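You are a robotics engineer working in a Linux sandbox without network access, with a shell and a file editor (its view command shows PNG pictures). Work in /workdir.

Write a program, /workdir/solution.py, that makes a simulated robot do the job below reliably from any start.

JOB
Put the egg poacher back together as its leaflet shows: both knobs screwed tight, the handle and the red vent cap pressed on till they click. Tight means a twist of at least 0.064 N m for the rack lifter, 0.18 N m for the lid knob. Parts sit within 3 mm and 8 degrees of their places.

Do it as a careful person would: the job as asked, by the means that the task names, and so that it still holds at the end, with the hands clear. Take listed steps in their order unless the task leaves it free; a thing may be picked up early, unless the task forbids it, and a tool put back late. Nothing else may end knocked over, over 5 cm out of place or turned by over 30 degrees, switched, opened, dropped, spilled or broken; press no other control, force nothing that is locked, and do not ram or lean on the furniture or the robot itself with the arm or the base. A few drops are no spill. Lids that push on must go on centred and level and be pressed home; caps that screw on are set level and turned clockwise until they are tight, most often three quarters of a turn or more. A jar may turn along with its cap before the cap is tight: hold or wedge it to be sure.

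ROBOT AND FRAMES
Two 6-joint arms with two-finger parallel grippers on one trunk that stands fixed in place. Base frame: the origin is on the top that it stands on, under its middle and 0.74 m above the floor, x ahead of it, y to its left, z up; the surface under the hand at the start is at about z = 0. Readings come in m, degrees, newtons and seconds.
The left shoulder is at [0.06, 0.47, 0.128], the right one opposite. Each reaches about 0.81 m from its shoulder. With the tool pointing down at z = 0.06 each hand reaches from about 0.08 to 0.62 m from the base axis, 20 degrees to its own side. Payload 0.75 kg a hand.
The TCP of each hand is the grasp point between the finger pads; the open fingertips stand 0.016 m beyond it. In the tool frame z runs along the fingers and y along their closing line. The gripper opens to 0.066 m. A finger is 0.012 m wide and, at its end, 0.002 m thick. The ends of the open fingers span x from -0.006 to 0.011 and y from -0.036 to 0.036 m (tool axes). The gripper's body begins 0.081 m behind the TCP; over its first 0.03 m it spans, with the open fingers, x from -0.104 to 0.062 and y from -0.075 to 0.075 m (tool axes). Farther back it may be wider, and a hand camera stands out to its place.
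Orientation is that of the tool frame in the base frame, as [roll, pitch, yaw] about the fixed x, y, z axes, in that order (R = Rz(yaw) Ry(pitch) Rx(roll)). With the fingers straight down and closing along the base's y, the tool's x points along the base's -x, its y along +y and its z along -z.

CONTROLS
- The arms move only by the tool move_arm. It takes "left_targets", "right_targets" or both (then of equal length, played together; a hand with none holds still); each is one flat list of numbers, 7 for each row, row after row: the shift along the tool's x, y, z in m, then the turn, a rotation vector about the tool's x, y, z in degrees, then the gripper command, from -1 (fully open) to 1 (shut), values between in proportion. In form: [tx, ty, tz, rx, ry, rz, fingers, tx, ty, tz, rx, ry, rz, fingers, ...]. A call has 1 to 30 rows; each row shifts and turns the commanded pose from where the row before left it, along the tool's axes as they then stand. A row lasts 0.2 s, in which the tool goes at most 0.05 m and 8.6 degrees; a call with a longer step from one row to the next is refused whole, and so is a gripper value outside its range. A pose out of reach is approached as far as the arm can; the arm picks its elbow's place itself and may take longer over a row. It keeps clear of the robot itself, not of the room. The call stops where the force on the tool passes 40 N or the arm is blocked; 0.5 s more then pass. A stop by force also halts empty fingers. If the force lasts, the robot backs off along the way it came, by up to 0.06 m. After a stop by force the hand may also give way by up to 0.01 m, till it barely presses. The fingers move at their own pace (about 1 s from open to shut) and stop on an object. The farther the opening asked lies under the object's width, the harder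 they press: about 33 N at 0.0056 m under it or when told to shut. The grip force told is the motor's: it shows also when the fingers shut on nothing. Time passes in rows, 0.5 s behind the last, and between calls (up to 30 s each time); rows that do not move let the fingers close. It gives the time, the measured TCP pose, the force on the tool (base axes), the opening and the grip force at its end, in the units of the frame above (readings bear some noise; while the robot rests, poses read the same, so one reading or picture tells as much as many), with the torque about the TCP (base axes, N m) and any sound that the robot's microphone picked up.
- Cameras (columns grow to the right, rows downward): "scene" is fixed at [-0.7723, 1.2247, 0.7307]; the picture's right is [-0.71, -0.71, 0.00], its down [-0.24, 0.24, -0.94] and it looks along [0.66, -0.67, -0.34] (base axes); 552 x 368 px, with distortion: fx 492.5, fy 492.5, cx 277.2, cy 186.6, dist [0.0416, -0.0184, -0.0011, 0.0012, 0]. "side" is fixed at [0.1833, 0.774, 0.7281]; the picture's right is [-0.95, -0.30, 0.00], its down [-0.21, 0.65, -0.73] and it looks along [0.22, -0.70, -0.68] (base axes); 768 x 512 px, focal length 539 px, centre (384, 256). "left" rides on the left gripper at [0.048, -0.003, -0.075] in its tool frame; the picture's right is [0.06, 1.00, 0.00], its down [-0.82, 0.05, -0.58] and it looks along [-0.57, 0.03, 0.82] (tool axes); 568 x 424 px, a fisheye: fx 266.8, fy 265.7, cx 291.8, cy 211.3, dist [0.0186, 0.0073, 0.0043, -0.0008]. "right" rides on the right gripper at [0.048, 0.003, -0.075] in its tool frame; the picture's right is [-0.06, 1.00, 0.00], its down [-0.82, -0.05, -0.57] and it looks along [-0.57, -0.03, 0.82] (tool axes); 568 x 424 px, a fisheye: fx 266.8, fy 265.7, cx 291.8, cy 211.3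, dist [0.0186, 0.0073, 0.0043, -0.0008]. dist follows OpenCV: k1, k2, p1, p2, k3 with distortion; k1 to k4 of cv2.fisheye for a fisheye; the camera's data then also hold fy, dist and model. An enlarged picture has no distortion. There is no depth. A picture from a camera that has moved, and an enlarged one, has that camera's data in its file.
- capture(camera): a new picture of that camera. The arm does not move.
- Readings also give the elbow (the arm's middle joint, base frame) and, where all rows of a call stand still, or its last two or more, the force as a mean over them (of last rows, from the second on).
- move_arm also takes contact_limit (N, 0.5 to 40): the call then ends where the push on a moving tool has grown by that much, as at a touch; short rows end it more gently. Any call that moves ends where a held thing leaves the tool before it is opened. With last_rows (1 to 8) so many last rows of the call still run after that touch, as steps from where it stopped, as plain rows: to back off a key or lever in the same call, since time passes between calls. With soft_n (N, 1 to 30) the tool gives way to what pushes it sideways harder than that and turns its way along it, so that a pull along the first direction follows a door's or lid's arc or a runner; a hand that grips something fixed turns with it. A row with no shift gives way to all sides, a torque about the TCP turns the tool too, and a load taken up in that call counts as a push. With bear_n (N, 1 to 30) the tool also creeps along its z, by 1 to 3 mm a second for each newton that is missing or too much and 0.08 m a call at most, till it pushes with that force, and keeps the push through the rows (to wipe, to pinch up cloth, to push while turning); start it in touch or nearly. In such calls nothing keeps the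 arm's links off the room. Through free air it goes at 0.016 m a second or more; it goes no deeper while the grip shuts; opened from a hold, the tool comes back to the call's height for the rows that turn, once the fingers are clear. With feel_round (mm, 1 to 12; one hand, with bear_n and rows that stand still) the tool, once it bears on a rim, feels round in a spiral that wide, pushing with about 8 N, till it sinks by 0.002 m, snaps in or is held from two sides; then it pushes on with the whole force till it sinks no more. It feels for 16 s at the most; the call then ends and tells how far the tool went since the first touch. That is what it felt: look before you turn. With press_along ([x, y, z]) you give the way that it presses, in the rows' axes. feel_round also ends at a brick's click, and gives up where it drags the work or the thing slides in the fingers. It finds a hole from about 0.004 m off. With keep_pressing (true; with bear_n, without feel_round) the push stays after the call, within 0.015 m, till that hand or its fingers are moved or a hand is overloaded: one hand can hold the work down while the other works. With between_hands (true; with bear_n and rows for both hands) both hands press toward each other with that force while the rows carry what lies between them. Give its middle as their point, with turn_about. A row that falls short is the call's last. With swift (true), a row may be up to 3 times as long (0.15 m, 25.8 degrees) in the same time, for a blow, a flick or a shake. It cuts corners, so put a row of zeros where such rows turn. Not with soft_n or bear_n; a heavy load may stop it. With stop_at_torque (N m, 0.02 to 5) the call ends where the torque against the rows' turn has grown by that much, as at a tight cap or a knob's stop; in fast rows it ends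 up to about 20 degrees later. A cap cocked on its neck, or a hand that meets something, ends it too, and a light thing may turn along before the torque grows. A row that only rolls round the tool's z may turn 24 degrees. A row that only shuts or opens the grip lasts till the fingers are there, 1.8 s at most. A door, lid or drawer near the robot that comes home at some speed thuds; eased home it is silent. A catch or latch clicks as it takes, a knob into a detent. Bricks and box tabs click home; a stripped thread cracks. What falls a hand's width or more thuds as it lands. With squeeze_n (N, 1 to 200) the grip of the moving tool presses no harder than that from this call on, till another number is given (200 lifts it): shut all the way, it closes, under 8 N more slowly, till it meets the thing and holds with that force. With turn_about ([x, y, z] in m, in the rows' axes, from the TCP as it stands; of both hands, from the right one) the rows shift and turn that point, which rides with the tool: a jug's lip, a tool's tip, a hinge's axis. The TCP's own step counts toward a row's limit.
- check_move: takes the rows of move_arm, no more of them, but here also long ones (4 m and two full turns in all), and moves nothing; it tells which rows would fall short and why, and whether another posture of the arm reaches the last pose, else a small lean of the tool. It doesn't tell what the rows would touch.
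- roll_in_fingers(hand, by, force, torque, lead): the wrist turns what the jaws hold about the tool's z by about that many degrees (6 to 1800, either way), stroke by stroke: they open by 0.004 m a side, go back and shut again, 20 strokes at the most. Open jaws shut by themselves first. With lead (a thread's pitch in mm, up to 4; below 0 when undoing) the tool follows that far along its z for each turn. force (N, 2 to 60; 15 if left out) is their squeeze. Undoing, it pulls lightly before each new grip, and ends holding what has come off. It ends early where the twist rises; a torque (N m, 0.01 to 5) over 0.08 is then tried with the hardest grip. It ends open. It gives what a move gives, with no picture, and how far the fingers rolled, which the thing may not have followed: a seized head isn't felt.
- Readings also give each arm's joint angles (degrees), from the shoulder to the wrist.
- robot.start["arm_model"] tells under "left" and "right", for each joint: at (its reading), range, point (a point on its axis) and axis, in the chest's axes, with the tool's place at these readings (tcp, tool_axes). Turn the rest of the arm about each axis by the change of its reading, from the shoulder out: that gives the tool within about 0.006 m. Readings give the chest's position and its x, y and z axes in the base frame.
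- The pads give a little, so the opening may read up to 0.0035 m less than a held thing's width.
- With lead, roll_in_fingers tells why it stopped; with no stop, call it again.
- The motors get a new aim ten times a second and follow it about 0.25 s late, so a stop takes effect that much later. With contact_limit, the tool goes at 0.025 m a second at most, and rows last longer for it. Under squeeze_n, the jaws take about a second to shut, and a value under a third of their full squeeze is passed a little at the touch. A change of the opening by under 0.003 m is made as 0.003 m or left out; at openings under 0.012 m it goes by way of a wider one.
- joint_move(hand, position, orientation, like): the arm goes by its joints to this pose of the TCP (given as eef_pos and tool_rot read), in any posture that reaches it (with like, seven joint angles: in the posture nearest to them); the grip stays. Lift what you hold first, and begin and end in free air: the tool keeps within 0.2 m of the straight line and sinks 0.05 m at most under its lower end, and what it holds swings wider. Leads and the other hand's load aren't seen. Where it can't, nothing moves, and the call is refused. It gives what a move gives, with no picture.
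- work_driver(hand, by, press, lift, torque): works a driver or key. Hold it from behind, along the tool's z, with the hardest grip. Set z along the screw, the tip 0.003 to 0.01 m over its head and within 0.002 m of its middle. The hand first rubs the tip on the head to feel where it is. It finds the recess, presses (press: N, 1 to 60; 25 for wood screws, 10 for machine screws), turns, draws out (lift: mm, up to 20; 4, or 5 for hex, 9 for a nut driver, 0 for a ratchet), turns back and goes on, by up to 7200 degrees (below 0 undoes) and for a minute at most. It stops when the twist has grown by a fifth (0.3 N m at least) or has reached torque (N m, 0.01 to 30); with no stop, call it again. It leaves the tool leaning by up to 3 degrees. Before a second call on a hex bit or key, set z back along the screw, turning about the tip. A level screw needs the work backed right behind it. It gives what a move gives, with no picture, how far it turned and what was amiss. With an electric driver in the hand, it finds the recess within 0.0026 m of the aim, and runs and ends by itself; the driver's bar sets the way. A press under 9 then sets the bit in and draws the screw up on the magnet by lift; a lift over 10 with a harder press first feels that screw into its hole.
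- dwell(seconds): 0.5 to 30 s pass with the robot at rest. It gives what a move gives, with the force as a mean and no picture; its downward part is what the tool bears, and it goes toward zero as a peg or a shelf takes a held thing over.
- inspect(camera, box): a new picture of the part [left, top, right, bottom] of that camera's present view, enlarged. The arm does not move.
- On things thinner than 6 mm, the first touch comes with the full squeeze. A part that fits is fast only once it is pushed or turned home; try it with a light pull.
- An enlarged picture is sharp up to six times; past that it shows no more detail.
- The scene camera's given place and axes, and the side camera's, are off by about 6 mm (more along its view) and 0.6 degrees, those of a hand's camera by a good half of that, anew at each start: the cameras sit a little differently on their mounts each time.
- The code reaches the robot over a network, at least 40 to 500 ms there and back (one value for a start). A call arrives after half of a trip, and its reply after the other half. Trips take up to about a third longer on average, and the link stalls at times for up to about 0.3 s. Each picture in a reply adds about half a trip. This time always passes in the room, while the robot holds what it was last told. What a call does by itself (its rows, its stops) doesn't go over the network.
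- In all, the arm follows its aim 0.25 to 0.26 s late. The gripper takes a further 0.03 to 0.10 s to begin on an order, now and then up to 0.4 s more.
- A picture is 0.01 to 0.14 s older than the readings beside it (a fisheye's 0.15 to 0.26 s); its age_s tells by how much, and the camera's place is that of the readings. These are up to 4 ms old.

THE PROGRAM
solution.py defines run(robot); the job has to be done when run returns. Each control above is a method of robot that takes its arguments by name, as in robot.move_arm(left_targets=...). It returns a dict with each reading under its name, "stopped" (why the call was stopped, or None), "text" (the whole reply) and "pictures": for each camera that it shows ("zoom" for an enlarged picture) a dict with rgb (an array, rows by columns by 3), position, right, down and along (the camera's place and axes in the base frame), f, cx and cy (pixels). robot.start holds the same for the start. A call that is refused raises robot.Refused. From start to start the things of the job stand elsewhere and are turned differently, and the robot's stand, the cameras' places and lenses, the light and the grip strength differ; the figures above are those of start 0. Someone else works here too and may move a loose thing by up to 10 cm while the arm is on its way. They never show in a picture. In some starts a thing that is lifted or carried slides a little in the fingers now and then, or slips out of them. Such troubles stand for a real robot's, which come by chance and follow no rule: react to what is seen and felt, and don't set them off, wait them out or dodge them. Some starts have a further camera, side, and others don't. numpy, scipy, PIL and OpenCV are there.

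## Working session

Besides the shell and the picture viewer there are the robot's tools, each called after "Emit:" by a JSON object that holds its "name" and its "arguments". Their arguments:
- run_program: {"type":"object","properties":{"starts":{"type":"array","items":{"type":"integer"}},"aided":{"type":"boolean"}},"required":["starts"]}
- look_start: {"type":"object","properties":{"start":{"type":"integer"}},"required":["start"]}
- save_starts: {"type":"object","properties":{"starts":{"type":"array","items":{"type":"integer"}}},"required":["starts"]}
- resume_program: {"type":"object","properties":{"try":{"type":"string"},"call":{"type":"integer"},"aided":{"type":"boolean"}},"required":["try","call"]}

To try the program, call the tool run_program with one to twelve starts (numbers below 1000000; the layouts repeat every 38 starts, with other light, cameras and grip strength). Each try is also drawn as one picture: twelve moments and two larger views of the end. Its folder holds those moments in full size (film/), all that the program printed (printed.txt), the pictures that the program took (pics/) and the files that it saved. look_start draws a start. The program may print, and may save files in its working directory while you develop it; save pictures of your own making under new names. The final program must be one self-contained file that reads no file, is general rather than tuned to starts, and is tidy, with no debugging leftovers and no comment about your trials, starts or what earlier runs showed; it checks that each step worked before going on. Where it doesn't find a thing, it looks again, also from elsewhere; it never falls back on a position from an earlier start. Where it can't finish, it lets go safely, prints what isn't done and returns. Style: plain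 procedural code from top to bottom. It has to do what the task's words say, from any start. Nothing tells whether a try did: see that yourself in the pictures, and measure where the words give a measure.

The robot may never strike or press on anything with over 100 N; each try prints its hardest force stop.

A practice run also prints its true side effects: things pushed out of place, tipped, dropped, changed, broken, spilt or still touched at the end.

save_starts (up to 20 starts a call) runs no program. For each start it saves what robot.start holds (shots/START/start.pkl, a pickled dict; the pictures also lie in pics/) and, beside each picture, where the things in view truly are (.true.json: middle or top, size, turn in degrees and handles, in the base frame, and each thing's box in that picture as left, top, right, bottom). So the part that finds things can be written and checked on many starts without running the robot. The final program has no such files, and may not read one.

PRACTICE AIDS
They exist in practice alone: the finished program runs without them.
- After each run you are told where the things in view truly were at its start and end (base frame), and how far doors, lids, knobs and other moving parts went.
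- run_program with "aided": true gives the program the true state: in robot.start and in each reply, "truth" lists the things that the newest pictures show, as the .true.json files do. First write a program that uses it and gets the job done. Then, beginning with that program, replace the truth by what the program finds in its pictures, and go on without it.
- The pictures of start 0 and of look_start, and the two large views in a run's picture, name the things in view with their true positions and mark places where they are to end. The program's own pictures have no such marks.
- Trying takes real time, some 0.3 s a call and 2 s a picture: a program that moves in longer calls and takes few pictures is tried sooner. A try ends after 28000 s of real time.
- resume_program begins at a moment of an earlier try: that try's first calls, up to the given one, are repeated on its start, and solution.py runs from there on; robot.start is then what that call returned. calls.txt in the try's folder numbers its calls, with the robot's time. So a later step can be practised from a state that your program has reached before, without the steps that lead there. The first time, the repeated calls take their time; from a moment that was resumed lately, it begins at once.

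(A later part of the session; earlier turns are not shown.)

Emit:
{"name": "run_program", "arguments": {"starts": [38,40,42,45,48,52,55,59,62,64], "aided": true}}

```text
start 38: the program ran to its end; ended at 1168 s after 929 calls; force stops 0; side effects: none; picture: runs/044_start38/film.png
truly, at the start (base frame, m): poacher pan middle [0.405, -0.031, 0.041], turned -89.0 degrees; poacher rack middle [0.278, -0.282, 0.022], turned -89.0 degrees; poaching cup middle [0.253, 0.402, 0.034], turned -97.0 degrees; poaching cup middle [0.231, 0.238, 0.034], turned -145.0 degrees; poaching cup middle [0.234, 0.079, 0.034], turned -64.0 degrees; poaching cup middle [0.235, -0.024, 0.034], turned -99.0 degrees; poacher lid middle [0.407, 0.219, 0.032], turned -89.0 degrees; finger guard middle [0.087, 0.125, 0.004], turned -68.0 degrees; rack lifter middle [0.178, -0.159, 0.024], turned -138.0 degrees; lid knob middle [0.432, -0.211, 0.027], turned -14.0 degrees; vent cap middle [0.364, 0.37, 0.02], turned 9.0 degrees; poacher handle middle [0.489, -0.248, 0.021], turned -85.0 degrees; poacher board middle [0.35, -0.016, 0.006], turned -89.0 degrees; egg poacher leaflet middle [0.644, 0.235, 0.133], turned -90.0 degrees; grease filter leaflet middle [0.644, -0.205, 0.133], turned -90.0 degrees
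truly, at the end (base frame, m): poacher pan middle [0.38, -0.044, 0.041], turned -89.0 degrees; poacher rack middle [0.381, -0.027, 0.05], turned -88.0 degrees; poaching cup middle [0.343, 0.007, 0.047], turned 49.0 degrees; poaching cup middle [0.416, 0.009, 0.047], turned -43.0 degrees; poaching cup middle [0.346, -0.066, 0.047], turned 141.0 degrees; poaching cup middle [0.42, -0.063, 0.047], turned -134.0 degrees; poacher lid middle [0.381, -0.026, 0.084], turned -88.0 degrees; finger guard middle [0.381, -0.027, 0.09], turned -25.0 degrees; rack lifter middle [0.381, -0.027, 0.061], turned -151.0 degrees; lid knob middle [0.381, -0.026, 0.108], turned 10.0 degrees; vent cap middle [0.427, -0.025, 0.096], turned -31.0 degrees; poacher handle middle [0.385, -0.207, 0.057], turned -88.0 degrees; egg poacher leaflet middle [0.644, 0.235, 0.133], turned -90.0 degrees; grease filter leaflet middle [0.644, -0.205, 0.133], turned -90.0 degrees; poacher board middle [0.35, -0.016, 0.006], turned -89.0 degrees
The egg poacher is put together.

start 40: the program ran to its end; ended at 1670 s after 999 calls; force stops 0; side effects: none; picture: runs/044_start40/film.png
truly, at the start (base frame, m): poacher pan middle [0.405, -0.001, 0.041], turned -90.0 degrees; poacher rack middle [0.267, -0.318, 0.022], turned 136.0 degrees; poaching cup middle [0.155, 0.343, 0.027], turned -72.0 degrees; poaching cup middle [0.235, 0.213, 0.034], turned -125.0 degrees; poaching cup middle [0.122, -0.068, 0.022], turned 152.0 degrees; poaching cup middle [0.131, 0.087, 0.022], turned 1.0 degrees; poacher lid middle [0.41, 0.25, 0.032], turned -90.0 degrees; finger guard middle [0.205, -0.08, 0.016], turned -90.0 degrees; rack lifter middle [0.256, -0.131, 0.024], turned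 -180.0 degrees; lid knob middle [0.49, -0.13, 0.027], turned -90.0 degrees; vent cap middle [0.342, 0.414, 0.02], turned -139.0 degrees; poacher handle middle [0.48, -0.261, 0.021], turned -90.0 degrees; poacher board middle [0.35, 0.015, 0.006], turned -90.0 degrees; egg poacher leaflet middle [0.644, 0.235, 0.133], turned -90.0 degrees; grease filter leaflet middle [0.644, -0.205, 0.133], turned -90.0 degrees
truly, at the end (base frame, m): poacher pan middle [0.383, -0.032, 0.041], turned -91.0 degrees; poacher rack middle [0.384, -0.015, 0.05], turned 89.0 degrees; poaching cup middle [0.349, 0.022, 0.047], turned 44.0 degrees; poaching cup middle [0.42, 0.021, 0.047], turned -45.0 degrees; poaching cup middle [0.42, -0.053, 0.047], turned -135.0 degrees; poaching cup middle [0.349, -0.051, 0.047], turned 135.0 degrees; poacher lid middle [0.384, -0.014, 0.084], turned -91.0 degrees; finger guard middle [0.383, -0.014, 0.09], turned 179.0 degrees; rack lifter middle [0.384, -0.015, 0.061], turned 180.0 degrees; lid knob middle [0.384, -0.014, 0.108], turned -105.0 degrees; vent cap middle [0.43, -0.014, 0.096], turned -174.0 degrees; poacher handle middle [0.379, -0.195, 0.057], turned -92.0 degrees; grease filter leaflet middle [0.644, -0.205, 0.133], turned -90.0 degrees; egg poacher leaflet middle [0.644, 0.235, 0.133], turned -90.0 degrees
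The egg poacher is put together.

start 42: the program ran to its end; ended at 1512 s after 1096 calls; force stops 0; side effects: none; picture: runs/044_start42/film.png
truly, at the start (base frame, m): poacher pan middle [0.405, -0.001, 0.041], turned -90.0 degrees; poacher rack middle [0.309, -0.299, 0.022], turned 37.0 degrees; poaching cup middle [0.251, 0.372, 0.034], turned 61.0 degrees; poaching cup middle [0.235, 0.213, 0.034], turned -125.0 degrees; poaching cup middle [0.117, 0.002, 0.022], turned -83.0 degrees; poaching cup middle [0.235, 0.009, 0.034], turned -100.0 degrees; poacher lid middle [0.41, 0.25, 0.032], turned -90.0 degrees; finger guard middle [0.205, -0.08, 0.016], turned -90.0 degrees; rack lifter middle [0.265, -0.11, 0.024], turned -90.0 degrees; lid knob middle [0.49, -0.13, 0.027], turned -90.0 degrees; vent cap middle [0.269, 0.441, 0.02], turned -176.0 degrees; poacher handle middle [0.48, -0.261, 0.021], turned -90.0 degrees; poacher board middle [0.35, 0.015, 0.006], turned -90.0 degrees; egg poacher leaflet middle [0.644, 0.235, 0.133], turned -90.0 degrees; grease filter leaflet middle [0.644, -0.205, 0.133], turned -90.0 degrees
truly, at the end (base frame, m): poacher pan middle [0.374, -0.047, 0.041], turned -91.0 degrees; poacher rack middle [0.375, -0.03, 0.05], turned 90.0 degrees; poaching cup middle [0.339, 0.006, 0.047], turned 45.0 degrees; poaching cup middle [0.41, 0.006, 0.047], turned -45.0 degrees; poaching cup middle [0.411, -0.067, 0.047], turned -134.0 degrees; poaching cup middle [0.338, -0.066, 0.047], turned 138.0 degrees; poacher lid middle [0.376, -0.03, 0.084], turned -91.0 degrees; finger guard middle [0.375, -0.03, 0.09], turned -99.0 degrees; rack lifter middle [0.375, -0.03, 0.061], turned -87.0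 degrees; lid knob middle [0.376, -0.03, 0.108], turned -124.0 degrees; vent cap middle [0.422, -0.03, 0.096], turned 35.0 degrees; poacher handle middle [0.372, -0.21, 0.057], turned -91.0 degrees; egg poacher leaflet middle [0.644, 0.235, 0.133], turned -90.0 degrees; grease filter leaflet middle [0.644, -0.205, 0.133], turned -90.0 degrees; poacher board middle [0.35, 0.015, 0.006], turned -90.0 degrees
fitting the cap: the cap is no longer where it was
The egg poacher is put together.

start 45: the program ran to its end; ended at 1503 s after 997 calls; force stops 0; side effects: none; picture: runs/044_start45/film.png
truly, at the start (base frame, m): poacher pan middle [0.405, -0.001, 0.041], turned -90.0 degrees; poacher rack middle [0.275, -0.25, 0.022], turned -90.0 degrees; poaching cup middle [0.15, 0.346, 0.022], turned 11.0 degrees; poaching cup middle [0.235, 0.213, 0.034], turned -125.0 degrees; poaching cup middle [0.235, 0.111, 0.034], turned -65.0 degrees; poaching cup middle [0.122, -0.028, 0.022], turned -25.0 degrees; poacher lid middle [0.41, 0.25, 0.032], turned -90.0 degrees; finger guard middle [0.109, 0.148, 0.004], turned 57.0 degrees; rack lifter middle [0.416, -0.158, 0.024], turned -136.0 degrees; lid knob middle [0.49, -0.13, 0.027], turned -90.0 degrees; vent cap middle [0.271, 0.384, 0.02], turned -3.0 degrees; poacher handle middle [0.472, -0.25, 0.021], turned -44.0 degrees; poacher board middle [0.35, 0.015, 0.006], turned -90.0 degrees; egg poacher leaflet middle [0.644, 0.235, 0.133], turned -90.0 degrees; grease filter leaflet middle [0.644, -0.205, 0.133], turned -90.0 degrees
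truly, at the end (base frame, m): poacher pan middle [0.363, -0.019, 0.041], turned -89.0 degrees; poacher rack middle [0.364, -0.002, 0.05], turned -90.0 degrees; poaching cup middle [0.327, 0.035, 0.047], turned 42.0 degrees; poaching cup middle [0.399, 0.034, 0.047], turned -45.0 degrees; poaching cup middle [0.328, -0.039, 0.047], turned 134.0 degrees; poaching cup middle [0.401, -0.038, 0.047], turned -137.0 degrees; poacher lid middle [0.364, -0.002, 0.084], turned -89.0 degrees; finger guard middle [0.363, -0.002, 0.09], turned 113.0 degrees; rack lifter middle [0.364, -0.002, 0.061], turned -109.0 degrees; lid knob middle [0.364, -0.002, 0.108], turned -101.0 degrees; vent cap middle [0.41, -0.001, 0.096], turned 44.0 degrees; poacher handle middle [0.365, -0.182, 0.057], turned -90.0 degrees; egg poacher leaflet middle [0.644, 0.235, 0.133], turned -90.0 degrees; grease filter leaflet middle [0.644, -0.205, 0.133], turned -90.0 degrees; poacher board middle [0.35, 0.015, 0.006], turned -90.0 degrees
The egg poacher is put together.

start 48: the program ran to its end; ended at 1372 s after 1065 calls; force stops 0; side effects: none; picture: runs/044_start48/film.png
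truly, at the start (base frame, m): poacher pan middle [0.405, -0.001, 0.041], turned -90.0 degrees; poacher rack middle [0.275, -0.25, 0.022], turned -90.0 degrees; poaching cup middle [0.2, 0.324, 0.034], turned 54.0 degrees; poaching cup middle [0.235, 0.213, 0.034], turned -125.0 degrees; poaching cup middle [0.117, -0.051, 0.022], turned -159.0 degrees; poaching cup middle [0.235, 0.009, 0.034], turned -100.0 degrees; poacher lid middle [0.41, 0.25, 0.032], turned -90.0 degrees; finger guard middle [0.205, -0.08, 0.016], turned -90.0 degrees; rack lifter middle [0.265, -0.1, 0.024], turned -44.0 degrees; lid knob middle [0.423, -0.251, 0.027], turned 35.0 degrees; vent cap middle [0.305, 0.445, 0.02], turned -141.0 degrees; poacher handle middle [0.494, -0.285, 0.021], turned -91.0 degrees; poacher board middle [0.35, 0.015, 0.006], turned -90.0 degrees; egg poacher leaflet middle [0.644, 0.235, 0.133], turned -90.0 degrees; grease filter leaflet middle [0.644, -0.205, 0.133], turned -90.0 degrees
truly, at the end (base frame, m): poacher pan middle [0.374, -0.047, 0.041], turned -92.0 degrees; poacher rack middle [0.376, -0.029, 0.05], turned -92.0 degrees; poaching cup middle [0.34, 0.008, 0.047], turned 44.0 degrees; poaching cup middle [0.412, 0.006, 0.047], turned -47.0 degrees; poaching cup middle [0.412, -0.066, 0.047], turned -136.0 degrees; poaching cup middle [0.337, -0.065, 0.047], turned 133.0 degrees; poacher lid middle [0.376, -0.032, 0.084], turned -93.0 degrees; finger guard middle [0.376, -0.032, 0.09], turned -102.0 degrees; rack lifter middle [0.376, -0.029, 0.061], turned -44.0 degrees; lid knob middle [0.376, -0.032, 0.108], turned 47.0 degrees; vent cap middle [0.422, -0.035, 0.096], turned -115.0 degrees; poacher handle middle [0.368, -0.209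, 0.057], turned -91.0 degrees; egg poacher leaflet middle [0.644, 0.235, 0.133], turned -90.0 degrees; grease filter leaflet middle [0.644, -0.205, 0.133], turned -90.0 degrees; poacher board middle [0.35, 0.015, 0.006], turned -90.0 degrees
fitting the cup: the rack is no longer where it was
The egg poacher is put together.

start 52: the program ran to its end; ended at 1437 s after 981 calls; force stops 0; side effects: none; picture: runs/044_start52/film.png
truly, at the start (base frame, m): poacher pan middle [0.405, -0.001, 0.041], turned -90.0 degrees; poacher rack middle [0.275, -0.25, 0.022], turned -90.0 degrees; poaching cup middle [0.156, 0.319, 0.028], turned -65.0 degrees; poaching cup middle [0.235, 0.213, 0.034], turned -125.0 degrees; poaching cup middle [0.122, 0.087, 0.022], turned 65.0 degrees; poaching cup middle [0.235, 0.009, 0.034], turned -100.0 degrees; poacher lid middle [0.425, 0.336, 0.032], turned 179.0 degrees; finger guard middle [0.088, -0.043, 0.004], turned -65.0 degrees; rack lifter middle [0.199, -0.131, 0.024], turned -171.0 degrees; lid knob middle [0.41, -0.182, 0.027], turned 108.0 degrees; vent cap middle [0.282, 0.468, 0.008], turned -31.0 degrees; poacher handle middle [0.47, -0.339, 0.021], turned -74.0 degrees; poacher board middle [0.35, 0.015, 0.006], turned -90.0 degrees; egg poacher leaflet middle [0.644, 0.235, 0.133], turned -90.0 degrees; grease filter leaflet middle [0.644, -0.205, 0.133], turned -90.0 degrees
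truly, at the end (base frame, m): poacher pan middle [0.386, -0.035, 0.041], turned -93.0 degrees; poacher rack middle [0.388, -0.02, 0.05], turned -96.0 degrees; poaching cup middle [0.355, 0.021, 0.047], turned 38.0 degrees; poaching cup middle [0.428, 0.011, 0.047], turned -51.0 degrees; poaching cup middle [0.349, -0.052, 0.047], turned 129.0 degrees; poaching cup middle [0.421, -0.06, 0.047], turned -143.0 degrees; poacher lid middle [0.389, -0.018, 0.084], turned -93.0 degrees; finger guard middle [0.388, -0.018, 0.09], turned -141.0 degrees; rack lifter middle [0.388, -0.02, 0.061], turned 167.0 degrees; lid knob middle [0.389, -0.018, 0.108], turned 98.0 degrees; vent cap middle [0.434, -0.02, 0.096], turned 15.0 degrees; poacher handle middle [0.377, -0.198, 0.057], turned -93.0 degrees; egg poacher leaflet middle [0.644, 0.235, 0.133], turned -90.0 degrees; grease filter leaflet middle [0.644, -0.205, 0.133], turned -90.0 degrees; poacher board middle [0.35, 0.015, 0.006], turned -90.0 degrees
The egg poacher is put together.

start 55: the program ran to its end; ended at 1275 s after 1047 calls; force stops 0; side effects: none; picture: runs/044_start55/film.png
truly, at the start (base frame, m): poacher pan middle [0.405, -0.001, 0.041], turned -90.0 degrees; poacher rack middle [0.275, -0.25, 0.022], turned -90.0 degrees; poaching cup middle [0.178, 0.331, 0.034], turned -101.0 degrees; poaching cup middle [0.235, 0.213, 0.034], turned -125.0 degrees; poaching cup middle [0.235, 0.111, 0.034], turned -65.0 degrees; poaching cup middle [0.129, 0.14, 0.022], turned -101.0 degrees; poacher lid middle [0.41, 0.25, 0.032], turned -90.0 degrees; finger guard middle [0.095, 0.044, 0.004], turned -108.0 degrees; rack lifter middle [0.418, -0.197, 0.024], turned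 96.0 degrees; lid knob middle [0.49, -0.13, 0.027], turned -90.0 degrees; vent cap middle [0.345, 0.449, 0.02], turned 38.0 degrees; poacher handle middle [0.479, -0.237, 0.021], turned -77.0 degrees; poacher board middle [0.35, 0.015, 0.006], turned -90.0 degrees; grease filter leaflet middle [0.644, -0.205, 0.133], turned -90.0 degrees; egg poacher leaflet middle [0.644, 0.235, 0.133], turned -90.0 degrees
truly, at the end (base frame, m): poacher pan middle [0.374, -0.03, 0.041], turned -92.0 degrees; poacher rack middle [0.376, -0.013, 0.05], turned -93.0 degrees; poaching cup middle [0.343, 0.024, 0.047], turned 42.0 degrees; poaching cup middle [0.413, 0.02, 0.047], turned -46.0 degrees; poaching cup middle [0.411, -0.052, 0.047], turned -136.0 degrees; poaching cup middle [0.337, -0.048, 0.047], turned 132.0 degrees; poacher lid middle [0.376, -0.013, 0.084], turned -91.0 degrees; finger guard middle [0.376, -0.013, 0.09], turned -35.0 degrees; rack lifter middle [0.376, -0.013, 0.061], turned 119.0 degrees; lid knob middle [0.376, -0.013, 0.108], turned -68.0 degrees; vent cap middle [0.422, -0.014, 0.096], turned -15.0 degrees; poacher handle middle [0.367, -0.193, 0.057], turned -93.0 degrees; grease filter leaflet middle [0.644, -0.205, 0.133], turned -90.0 degrees; egg poacher leaflet middle [0.644, 0.235, 0.133], turned -90.0 degrees
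fitting the cup: the cup is no longer where it was
The egg poacher is put together.

start 59: the program ran to its end; ended at 1352 s after 1035 calls; force stops 0; side effects: none; picture: runs/044_start59/film.png
truly, at the start (base frame, m): poacher pan middle [0.405, -0.001, 0.041], turned -90.0 degrees; poacher rack middle [0.291, -0.322, 0.022], turned -179.0 degrees; poaching cup middle [0.209, 0.364, 0.034], turned 24.0 degrees; poaching cup middle [0.256, 0.268, 0.034], turned 8.0 degrees; poaching cup middle [0.235, 0.111, 0.034], turned -65.0 degrees; poaching cup middle [0.235, 0.009, 0.034], turned -100.0 degrees; poacher lid middle [0.414, 0.357, 0.032], turned 179.0 degrees; finger guard middle [0.075, 0.067, 0.004], turned 153.0 degrees; rack lifter middle [0.414, -0.302, 0.024], turned 76.0 degrees; lid knob middle [0.49, -0.13, 0.027], turned -90.0 degrees; vent cap middle [0.284, 0.409, 0.02], turned -176.0 degrees; poacher handle middle [0.48, -0.261, 0.021], turned -90.0 degrees; poacher board middle [0.35, 0.015, 0.006], turned -90.0 degrees; grease filter leaflet middle [0.644, -0.205, 0.133], turned -90.0 degrees; egg poacher leaflet middle [0.644, 0.235, 0.133], turned -90.0 degrees
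truly, at the end (base frame, m): poacher pan middle [0.373, -0.04, 0.041], turned -91.0 degrees; poacher rack middle [0.373, -0.022, 0.05], turned 179.0 degrees; poaching cup middle [0.338, 0.014, 0.047], turned 43.0 degrees; poaching cup middle [0.409, 0.013, 0.047], turned -46.0 degrees; poaching cup middle [0.336, -0.058, 0.047], turned 137.0 degrees; poaching cup middle [0.409, -0.059, 0.047], turned -138.0 degrees; poacher lid middle [0.375, -0.023, 0.084], turned -91.0 degrees; finger guard middle [0.375, -0.023, 0.09], turned -145.0 degrees; rack lifter middle [0.373, -0.022, 0.061], turned 104.0 degrees; lid knob middle [0.375, -0.023, 0.108], turned -107.0 degrees; vent cap middle [0.421, -0.024, 0.096], turned 63.0 degrees; poacher handle middle [0.368, -0.203, 0.057], turned -92.0 degrees; egg poacher leaflet middle [0.644, 0.235, 0.133], turned -90.0 degrees; grease filter leaflet middle [0.644, -0.205, 0.133], turned -90.0 degrees; poacher board middle [0.35, 0.015, 0.006], turned -90.0 degrees
The egg poacher is put together.

start 62: the program ran to its end; ended at 1246 s after 970 calls; force stops 0; side effects: none; picture: runs/044_start62/film.png
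truly, at the start (base frame, m): poacher pan middle [0.405, -0.051, 0.041], turned -90.0 degrees; poacher rack middle [0.304, -0.374, 0.022], turned -133.0 degrees; poaching cup middle [0.207, 0.302, 0.034], turned 103.0 degrees; poaching cup middle [0.287, 0.424, 0.028], turned -152.0 degrees; poaching cup middle [0.235, 0.061, 0.034], turned -65.0 degrees; poaching cup middle [0.235, -0.041, 0.034], turned -100.0 degrees; poacher lid middle [0.41, 0.2, 0.032], turned -90.0 degrees; finger guard middle [0.108, -0.087, 0.004], turned 114.0 degrees; rack lifter middle [0.265, -0.16, 0.024], turned -90.0 degrees; lid knob middle [0.49, -0.18, 0.027], turned -90.0 degrees; vent cap middle [0.38, 0.346, 0.02], turned -25.0 degrees; poacher handle middle [0.48, -0.311, 0.021], turned -90.0 degrees; poacher board middle [0.35, -0.035, 0.006], turned -90.0 degrees; egg poacher leaflet middle [0.644, 0.185, 0.133], turned -90.0 degrees; grease filter leaflet middle [0.644, -0.255, 0.133], turned -90.0 degrees
truly, at the end (base frame, m): poacher pan middle [0.389, -0.059, 0.041], turned -85.0 degrees; poacher rack middle [0.387, -0.04, 0.05], turned -85.0 degrees; poaching cup middle [0.421, -0.002, 0.047], turned -40.0 degrees; poaching cup middle [0.349, -0.008, 0.047], turned 50.0 degrees; poaching cup middle [0.354, -0.08, 0.047], turned 140.0 degrees; poaching cup middle [0.425, -0.073, 0.047], turned -130.0 degrees; poacher lid middle [0.388, -0.041, 0.084], turned -84.0 degrees; finger guard middle [0.387, -0.041, 0.09], turned 78.0 degrees; rack lifter middle [0.387, -0.04, 0.061], turned -98.0 degrees; lid knob middle [0.388, -0.041, 0.108], turned -72.0 degrees; vent cap middle [0.433, -0.036, 0.096], turned -32.0 degrees; poacher handle middle [0.403, -0.221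, 0.057], turned -85.0 degrees; grease filter leaflet middle [0.644, -0.255, 0.133], turned -90.0 degrees; egg poacher leaflet middle [0.644, 0.185, 0.133], turned -90.0 degrees; poacher board middle [0.35, -0.035, 0.006], turned -90.0 degrees
fitting the rack: the rack is no longer where it was
The egg poacher is put together.

start 64: the program ran to its end; ended at 1479 s after 1029 calls; force stops 0; side effects: none; picture: runs/044_start64/film.png
truly, at the start (base frame, m): poacher pan middle [0.405, -0.001, 0.041], turned -90.0 degrees; poacher rack middle [0.326, -0.324, 0.022], turned -90.0 degrees; poaching cup middle [0.249, 0.375, 0.034], turned 121.0 degrees; poaching cup middle [0.235, 0.213, 0.034], turned -125.0 degrees; poaching cup middle [0.123, 0.074, 0.022], turned -176.0 degrees; poaching cup middle [0.235, 0.009, 0.034], turned -100.0 degrees; poacher lid middle [0.41, 0.25, 0.032], turned -90.0 degrees; finger guard middle [0.121, -0.069, 0.004], turned 64.0 degrees; rack lifter middle [0.163, -0.154, 0.012], turned 118.0 degrees; lid knob middle [0.5, -0.247, 0.027], turned 111.0 degrees; vent cap middle [0.279, 0.467, 0.008], turned 55.0 degrees; poacher handle middle [0.348, -0.169, 0.021], turned 6.0 degrees; poacher board middle [0.35, 0.015, 0.006], turned -90.0 degrees; egg poacher leaflet middle [0.644, 0.235, 0.133], turned -90.0 degrees; grease filter leaflet middle [0.644, -0.205, 0.133], turned -90.0 degrees
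truly, at the end (base frame, m): poacher pan middle [0.374, -0.036, 0.041], turned -89.0 degrees; poacher rack middle [0.373, -0.018, 0.05], turned 1.0 degrees; poaching cup middle [0.338, 0.018, 0.047], turned 46.0 degrees; poaching cup middle [0.408, 0.02, 0.047], turned -48.0 degrees; poaching cup middle [0.336, -0.055, 0.047], turned 137.0 degrees; poaching cup middle [0.41, -0.054, 0.047], turned -135.0 degrees; poacher lid middle [0.374, -0.019, 0.084], turned -89.0 degrees; finger guard middle [0.374, -0.018, 0.09], turned 96.0 degrees; rack lifter middle [0.373, -0.018, 0.061], turned 91.0 degrees; lid knob middle [0.374, -0.019, 0.108], turned 155.0 degrees; vent cap middle [0.42, -0.018, 0.096], turned -88.0 degrees; poacher handle middle [0.376, -0.199, 0.057], turned -89.0 degrees; egg poacher leaflet middle [0.644, 0.235, 0.133], turned -90.0 degrees; grease filter leaflet middle [0.644, -0.205, 0.133], turned -90.0 degrees; poacher board middle [0.35, 0.015, 0.006], turned -90.0 degrees
fitting the rack: the rack is no longer where it was
The egg poacher is put together.
```

```bash
cd /workdir && ls runs | tail -15 && grep -E "heard|TROUBLE|passed|leant" runs/044_*/log.txt | cut -c1-200 | head -120
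```

```text
041_start23
041_start24
041_start25
042_start19
043_start19
044_start38
044_start40
044_start42
044_start45
044_start48
044_start52
044_start55
044_start59
044_start62
044_start64
runs/044_start38/log.txt:   call 195 {'bear_n': 22} | heard: snap
runs/044_start38/log.txt:   call 741 {'bear_n': 16} | heard: snap
runs/044_start40/log.txt:   call 199 {'bear_n': 22} | heard: snap
runs/044_start40/log.txt:   call 752 {'bear_n': 16} | heard: snap
runs/044_start42/log.txt:   call 203 {'bear_n': 22} | heard: snap
runs/044_start42/log.txt:[1042] TROUBLE the cap is no longer where it was [270.3 445.1  75.5] tilt[30.4  0. ] yaw90.7v F[-5.3, 5.0, -1.8] T[-0.3, -0.14, -0.01] w0.0449 
runs/044_start42/log.txt:   call 841 {'bear_n': 16} | heard: snap
runs/044_start45/log.txt:   call 202 {'bear_n': 22} | heard: snap
runs/044_start45/log.txt:   call 757 {'bear_n': 16} | heard: snap
runs/044_start48/log.txt:   call 208 {'bear_n': 22} | heard: snap
runs/044_start48/log.txt:[440] TROUBLE the rack is no longer where it was [301.6 -44.9 117.5] tilt[-11.5  -6.2] yaw27.0v F[-1.2, -2.4, 1.9] T[0.01, 0.05, 0.04] w0.0062 
runs/044_start48/log.txt:   call 819 {'bear_n': 16} | heard: snap
runs/044_start52/log.txt:   call 242 {'bear_n': 22} | heard: snap
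runs/044_start52/log.txt:   call 743 {'bear_n': 16} | heard: snap
runs/044_start55/log.txt:   call 210 {'bear_n': 22} | heard: snap
runs/044_start55/log.txt:[317] TROUBLE the cup is no longer where it was [209.3  77.9  98.7] tilt[11.2 -8.2] yaw143.2v F[0.5, 4.0, 4.2] T[-0.31, -0.02, -0.02] w0.0359 
runs/044_start55/log.txt:   call 848 {'bear_n': 16} | heard: snap
runs/044_start59/log.txt:   call 201 {} | heard: snap
runs/044_start59/log.txt:   call 777 {'bear_n': 16} | heard: snap
runs/044_start62/log.txt:[126] TROUBLE the rack is no longer where it was [ 312.1 -366.7   81.3] tilt[ 2.9 -8.4] yaw17.5v F[10.1, 4.5, -1.0] T[-0.19, 0.29, -0.02] w0.0359 
runs/044_start62/log.txt:   call 235 {'bear_n': 22} | heard: snap
runs/044_start62/log.txt:   call 734 {'bear_n': 16} | heard: snap
runs/044_start64/log.txt:[136] TROUBLE the rack is no longer where it was [ 327.3 -318.    87. ] tilt[ 14.9 -14.1] yaw46.1v F[-0.6, 0.8, 5.0] T[-0.15, 0.27, 0.09] w0.036 
runs/044_start64/log.txt:   call 277 {'bear_n': 22} | heard: snap
runs/044_start64/log.txt:   call 788 {'bear_n': 16} | heard: snap
```

```bash
cd /workdir && cat build.sh && wc -l src/*.py
```

```text
#!/bin/bash
cd /workdir; cat src/*.py > core.py; cat core.py "$@" > solution.py; python3 -c "import ast;ast.parse(open('solution.py').read())"
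  153 src/10_head.py
  161 src/20_motion.py
  220 src/25_shapes.py
  254 src/30_vision.py
   93 src/40_calib.py
  264 src/45_find.py
  186 src/50_plan.py
  230 src/60_handle.py
  412 src/70_steps.py
 1973 total
```

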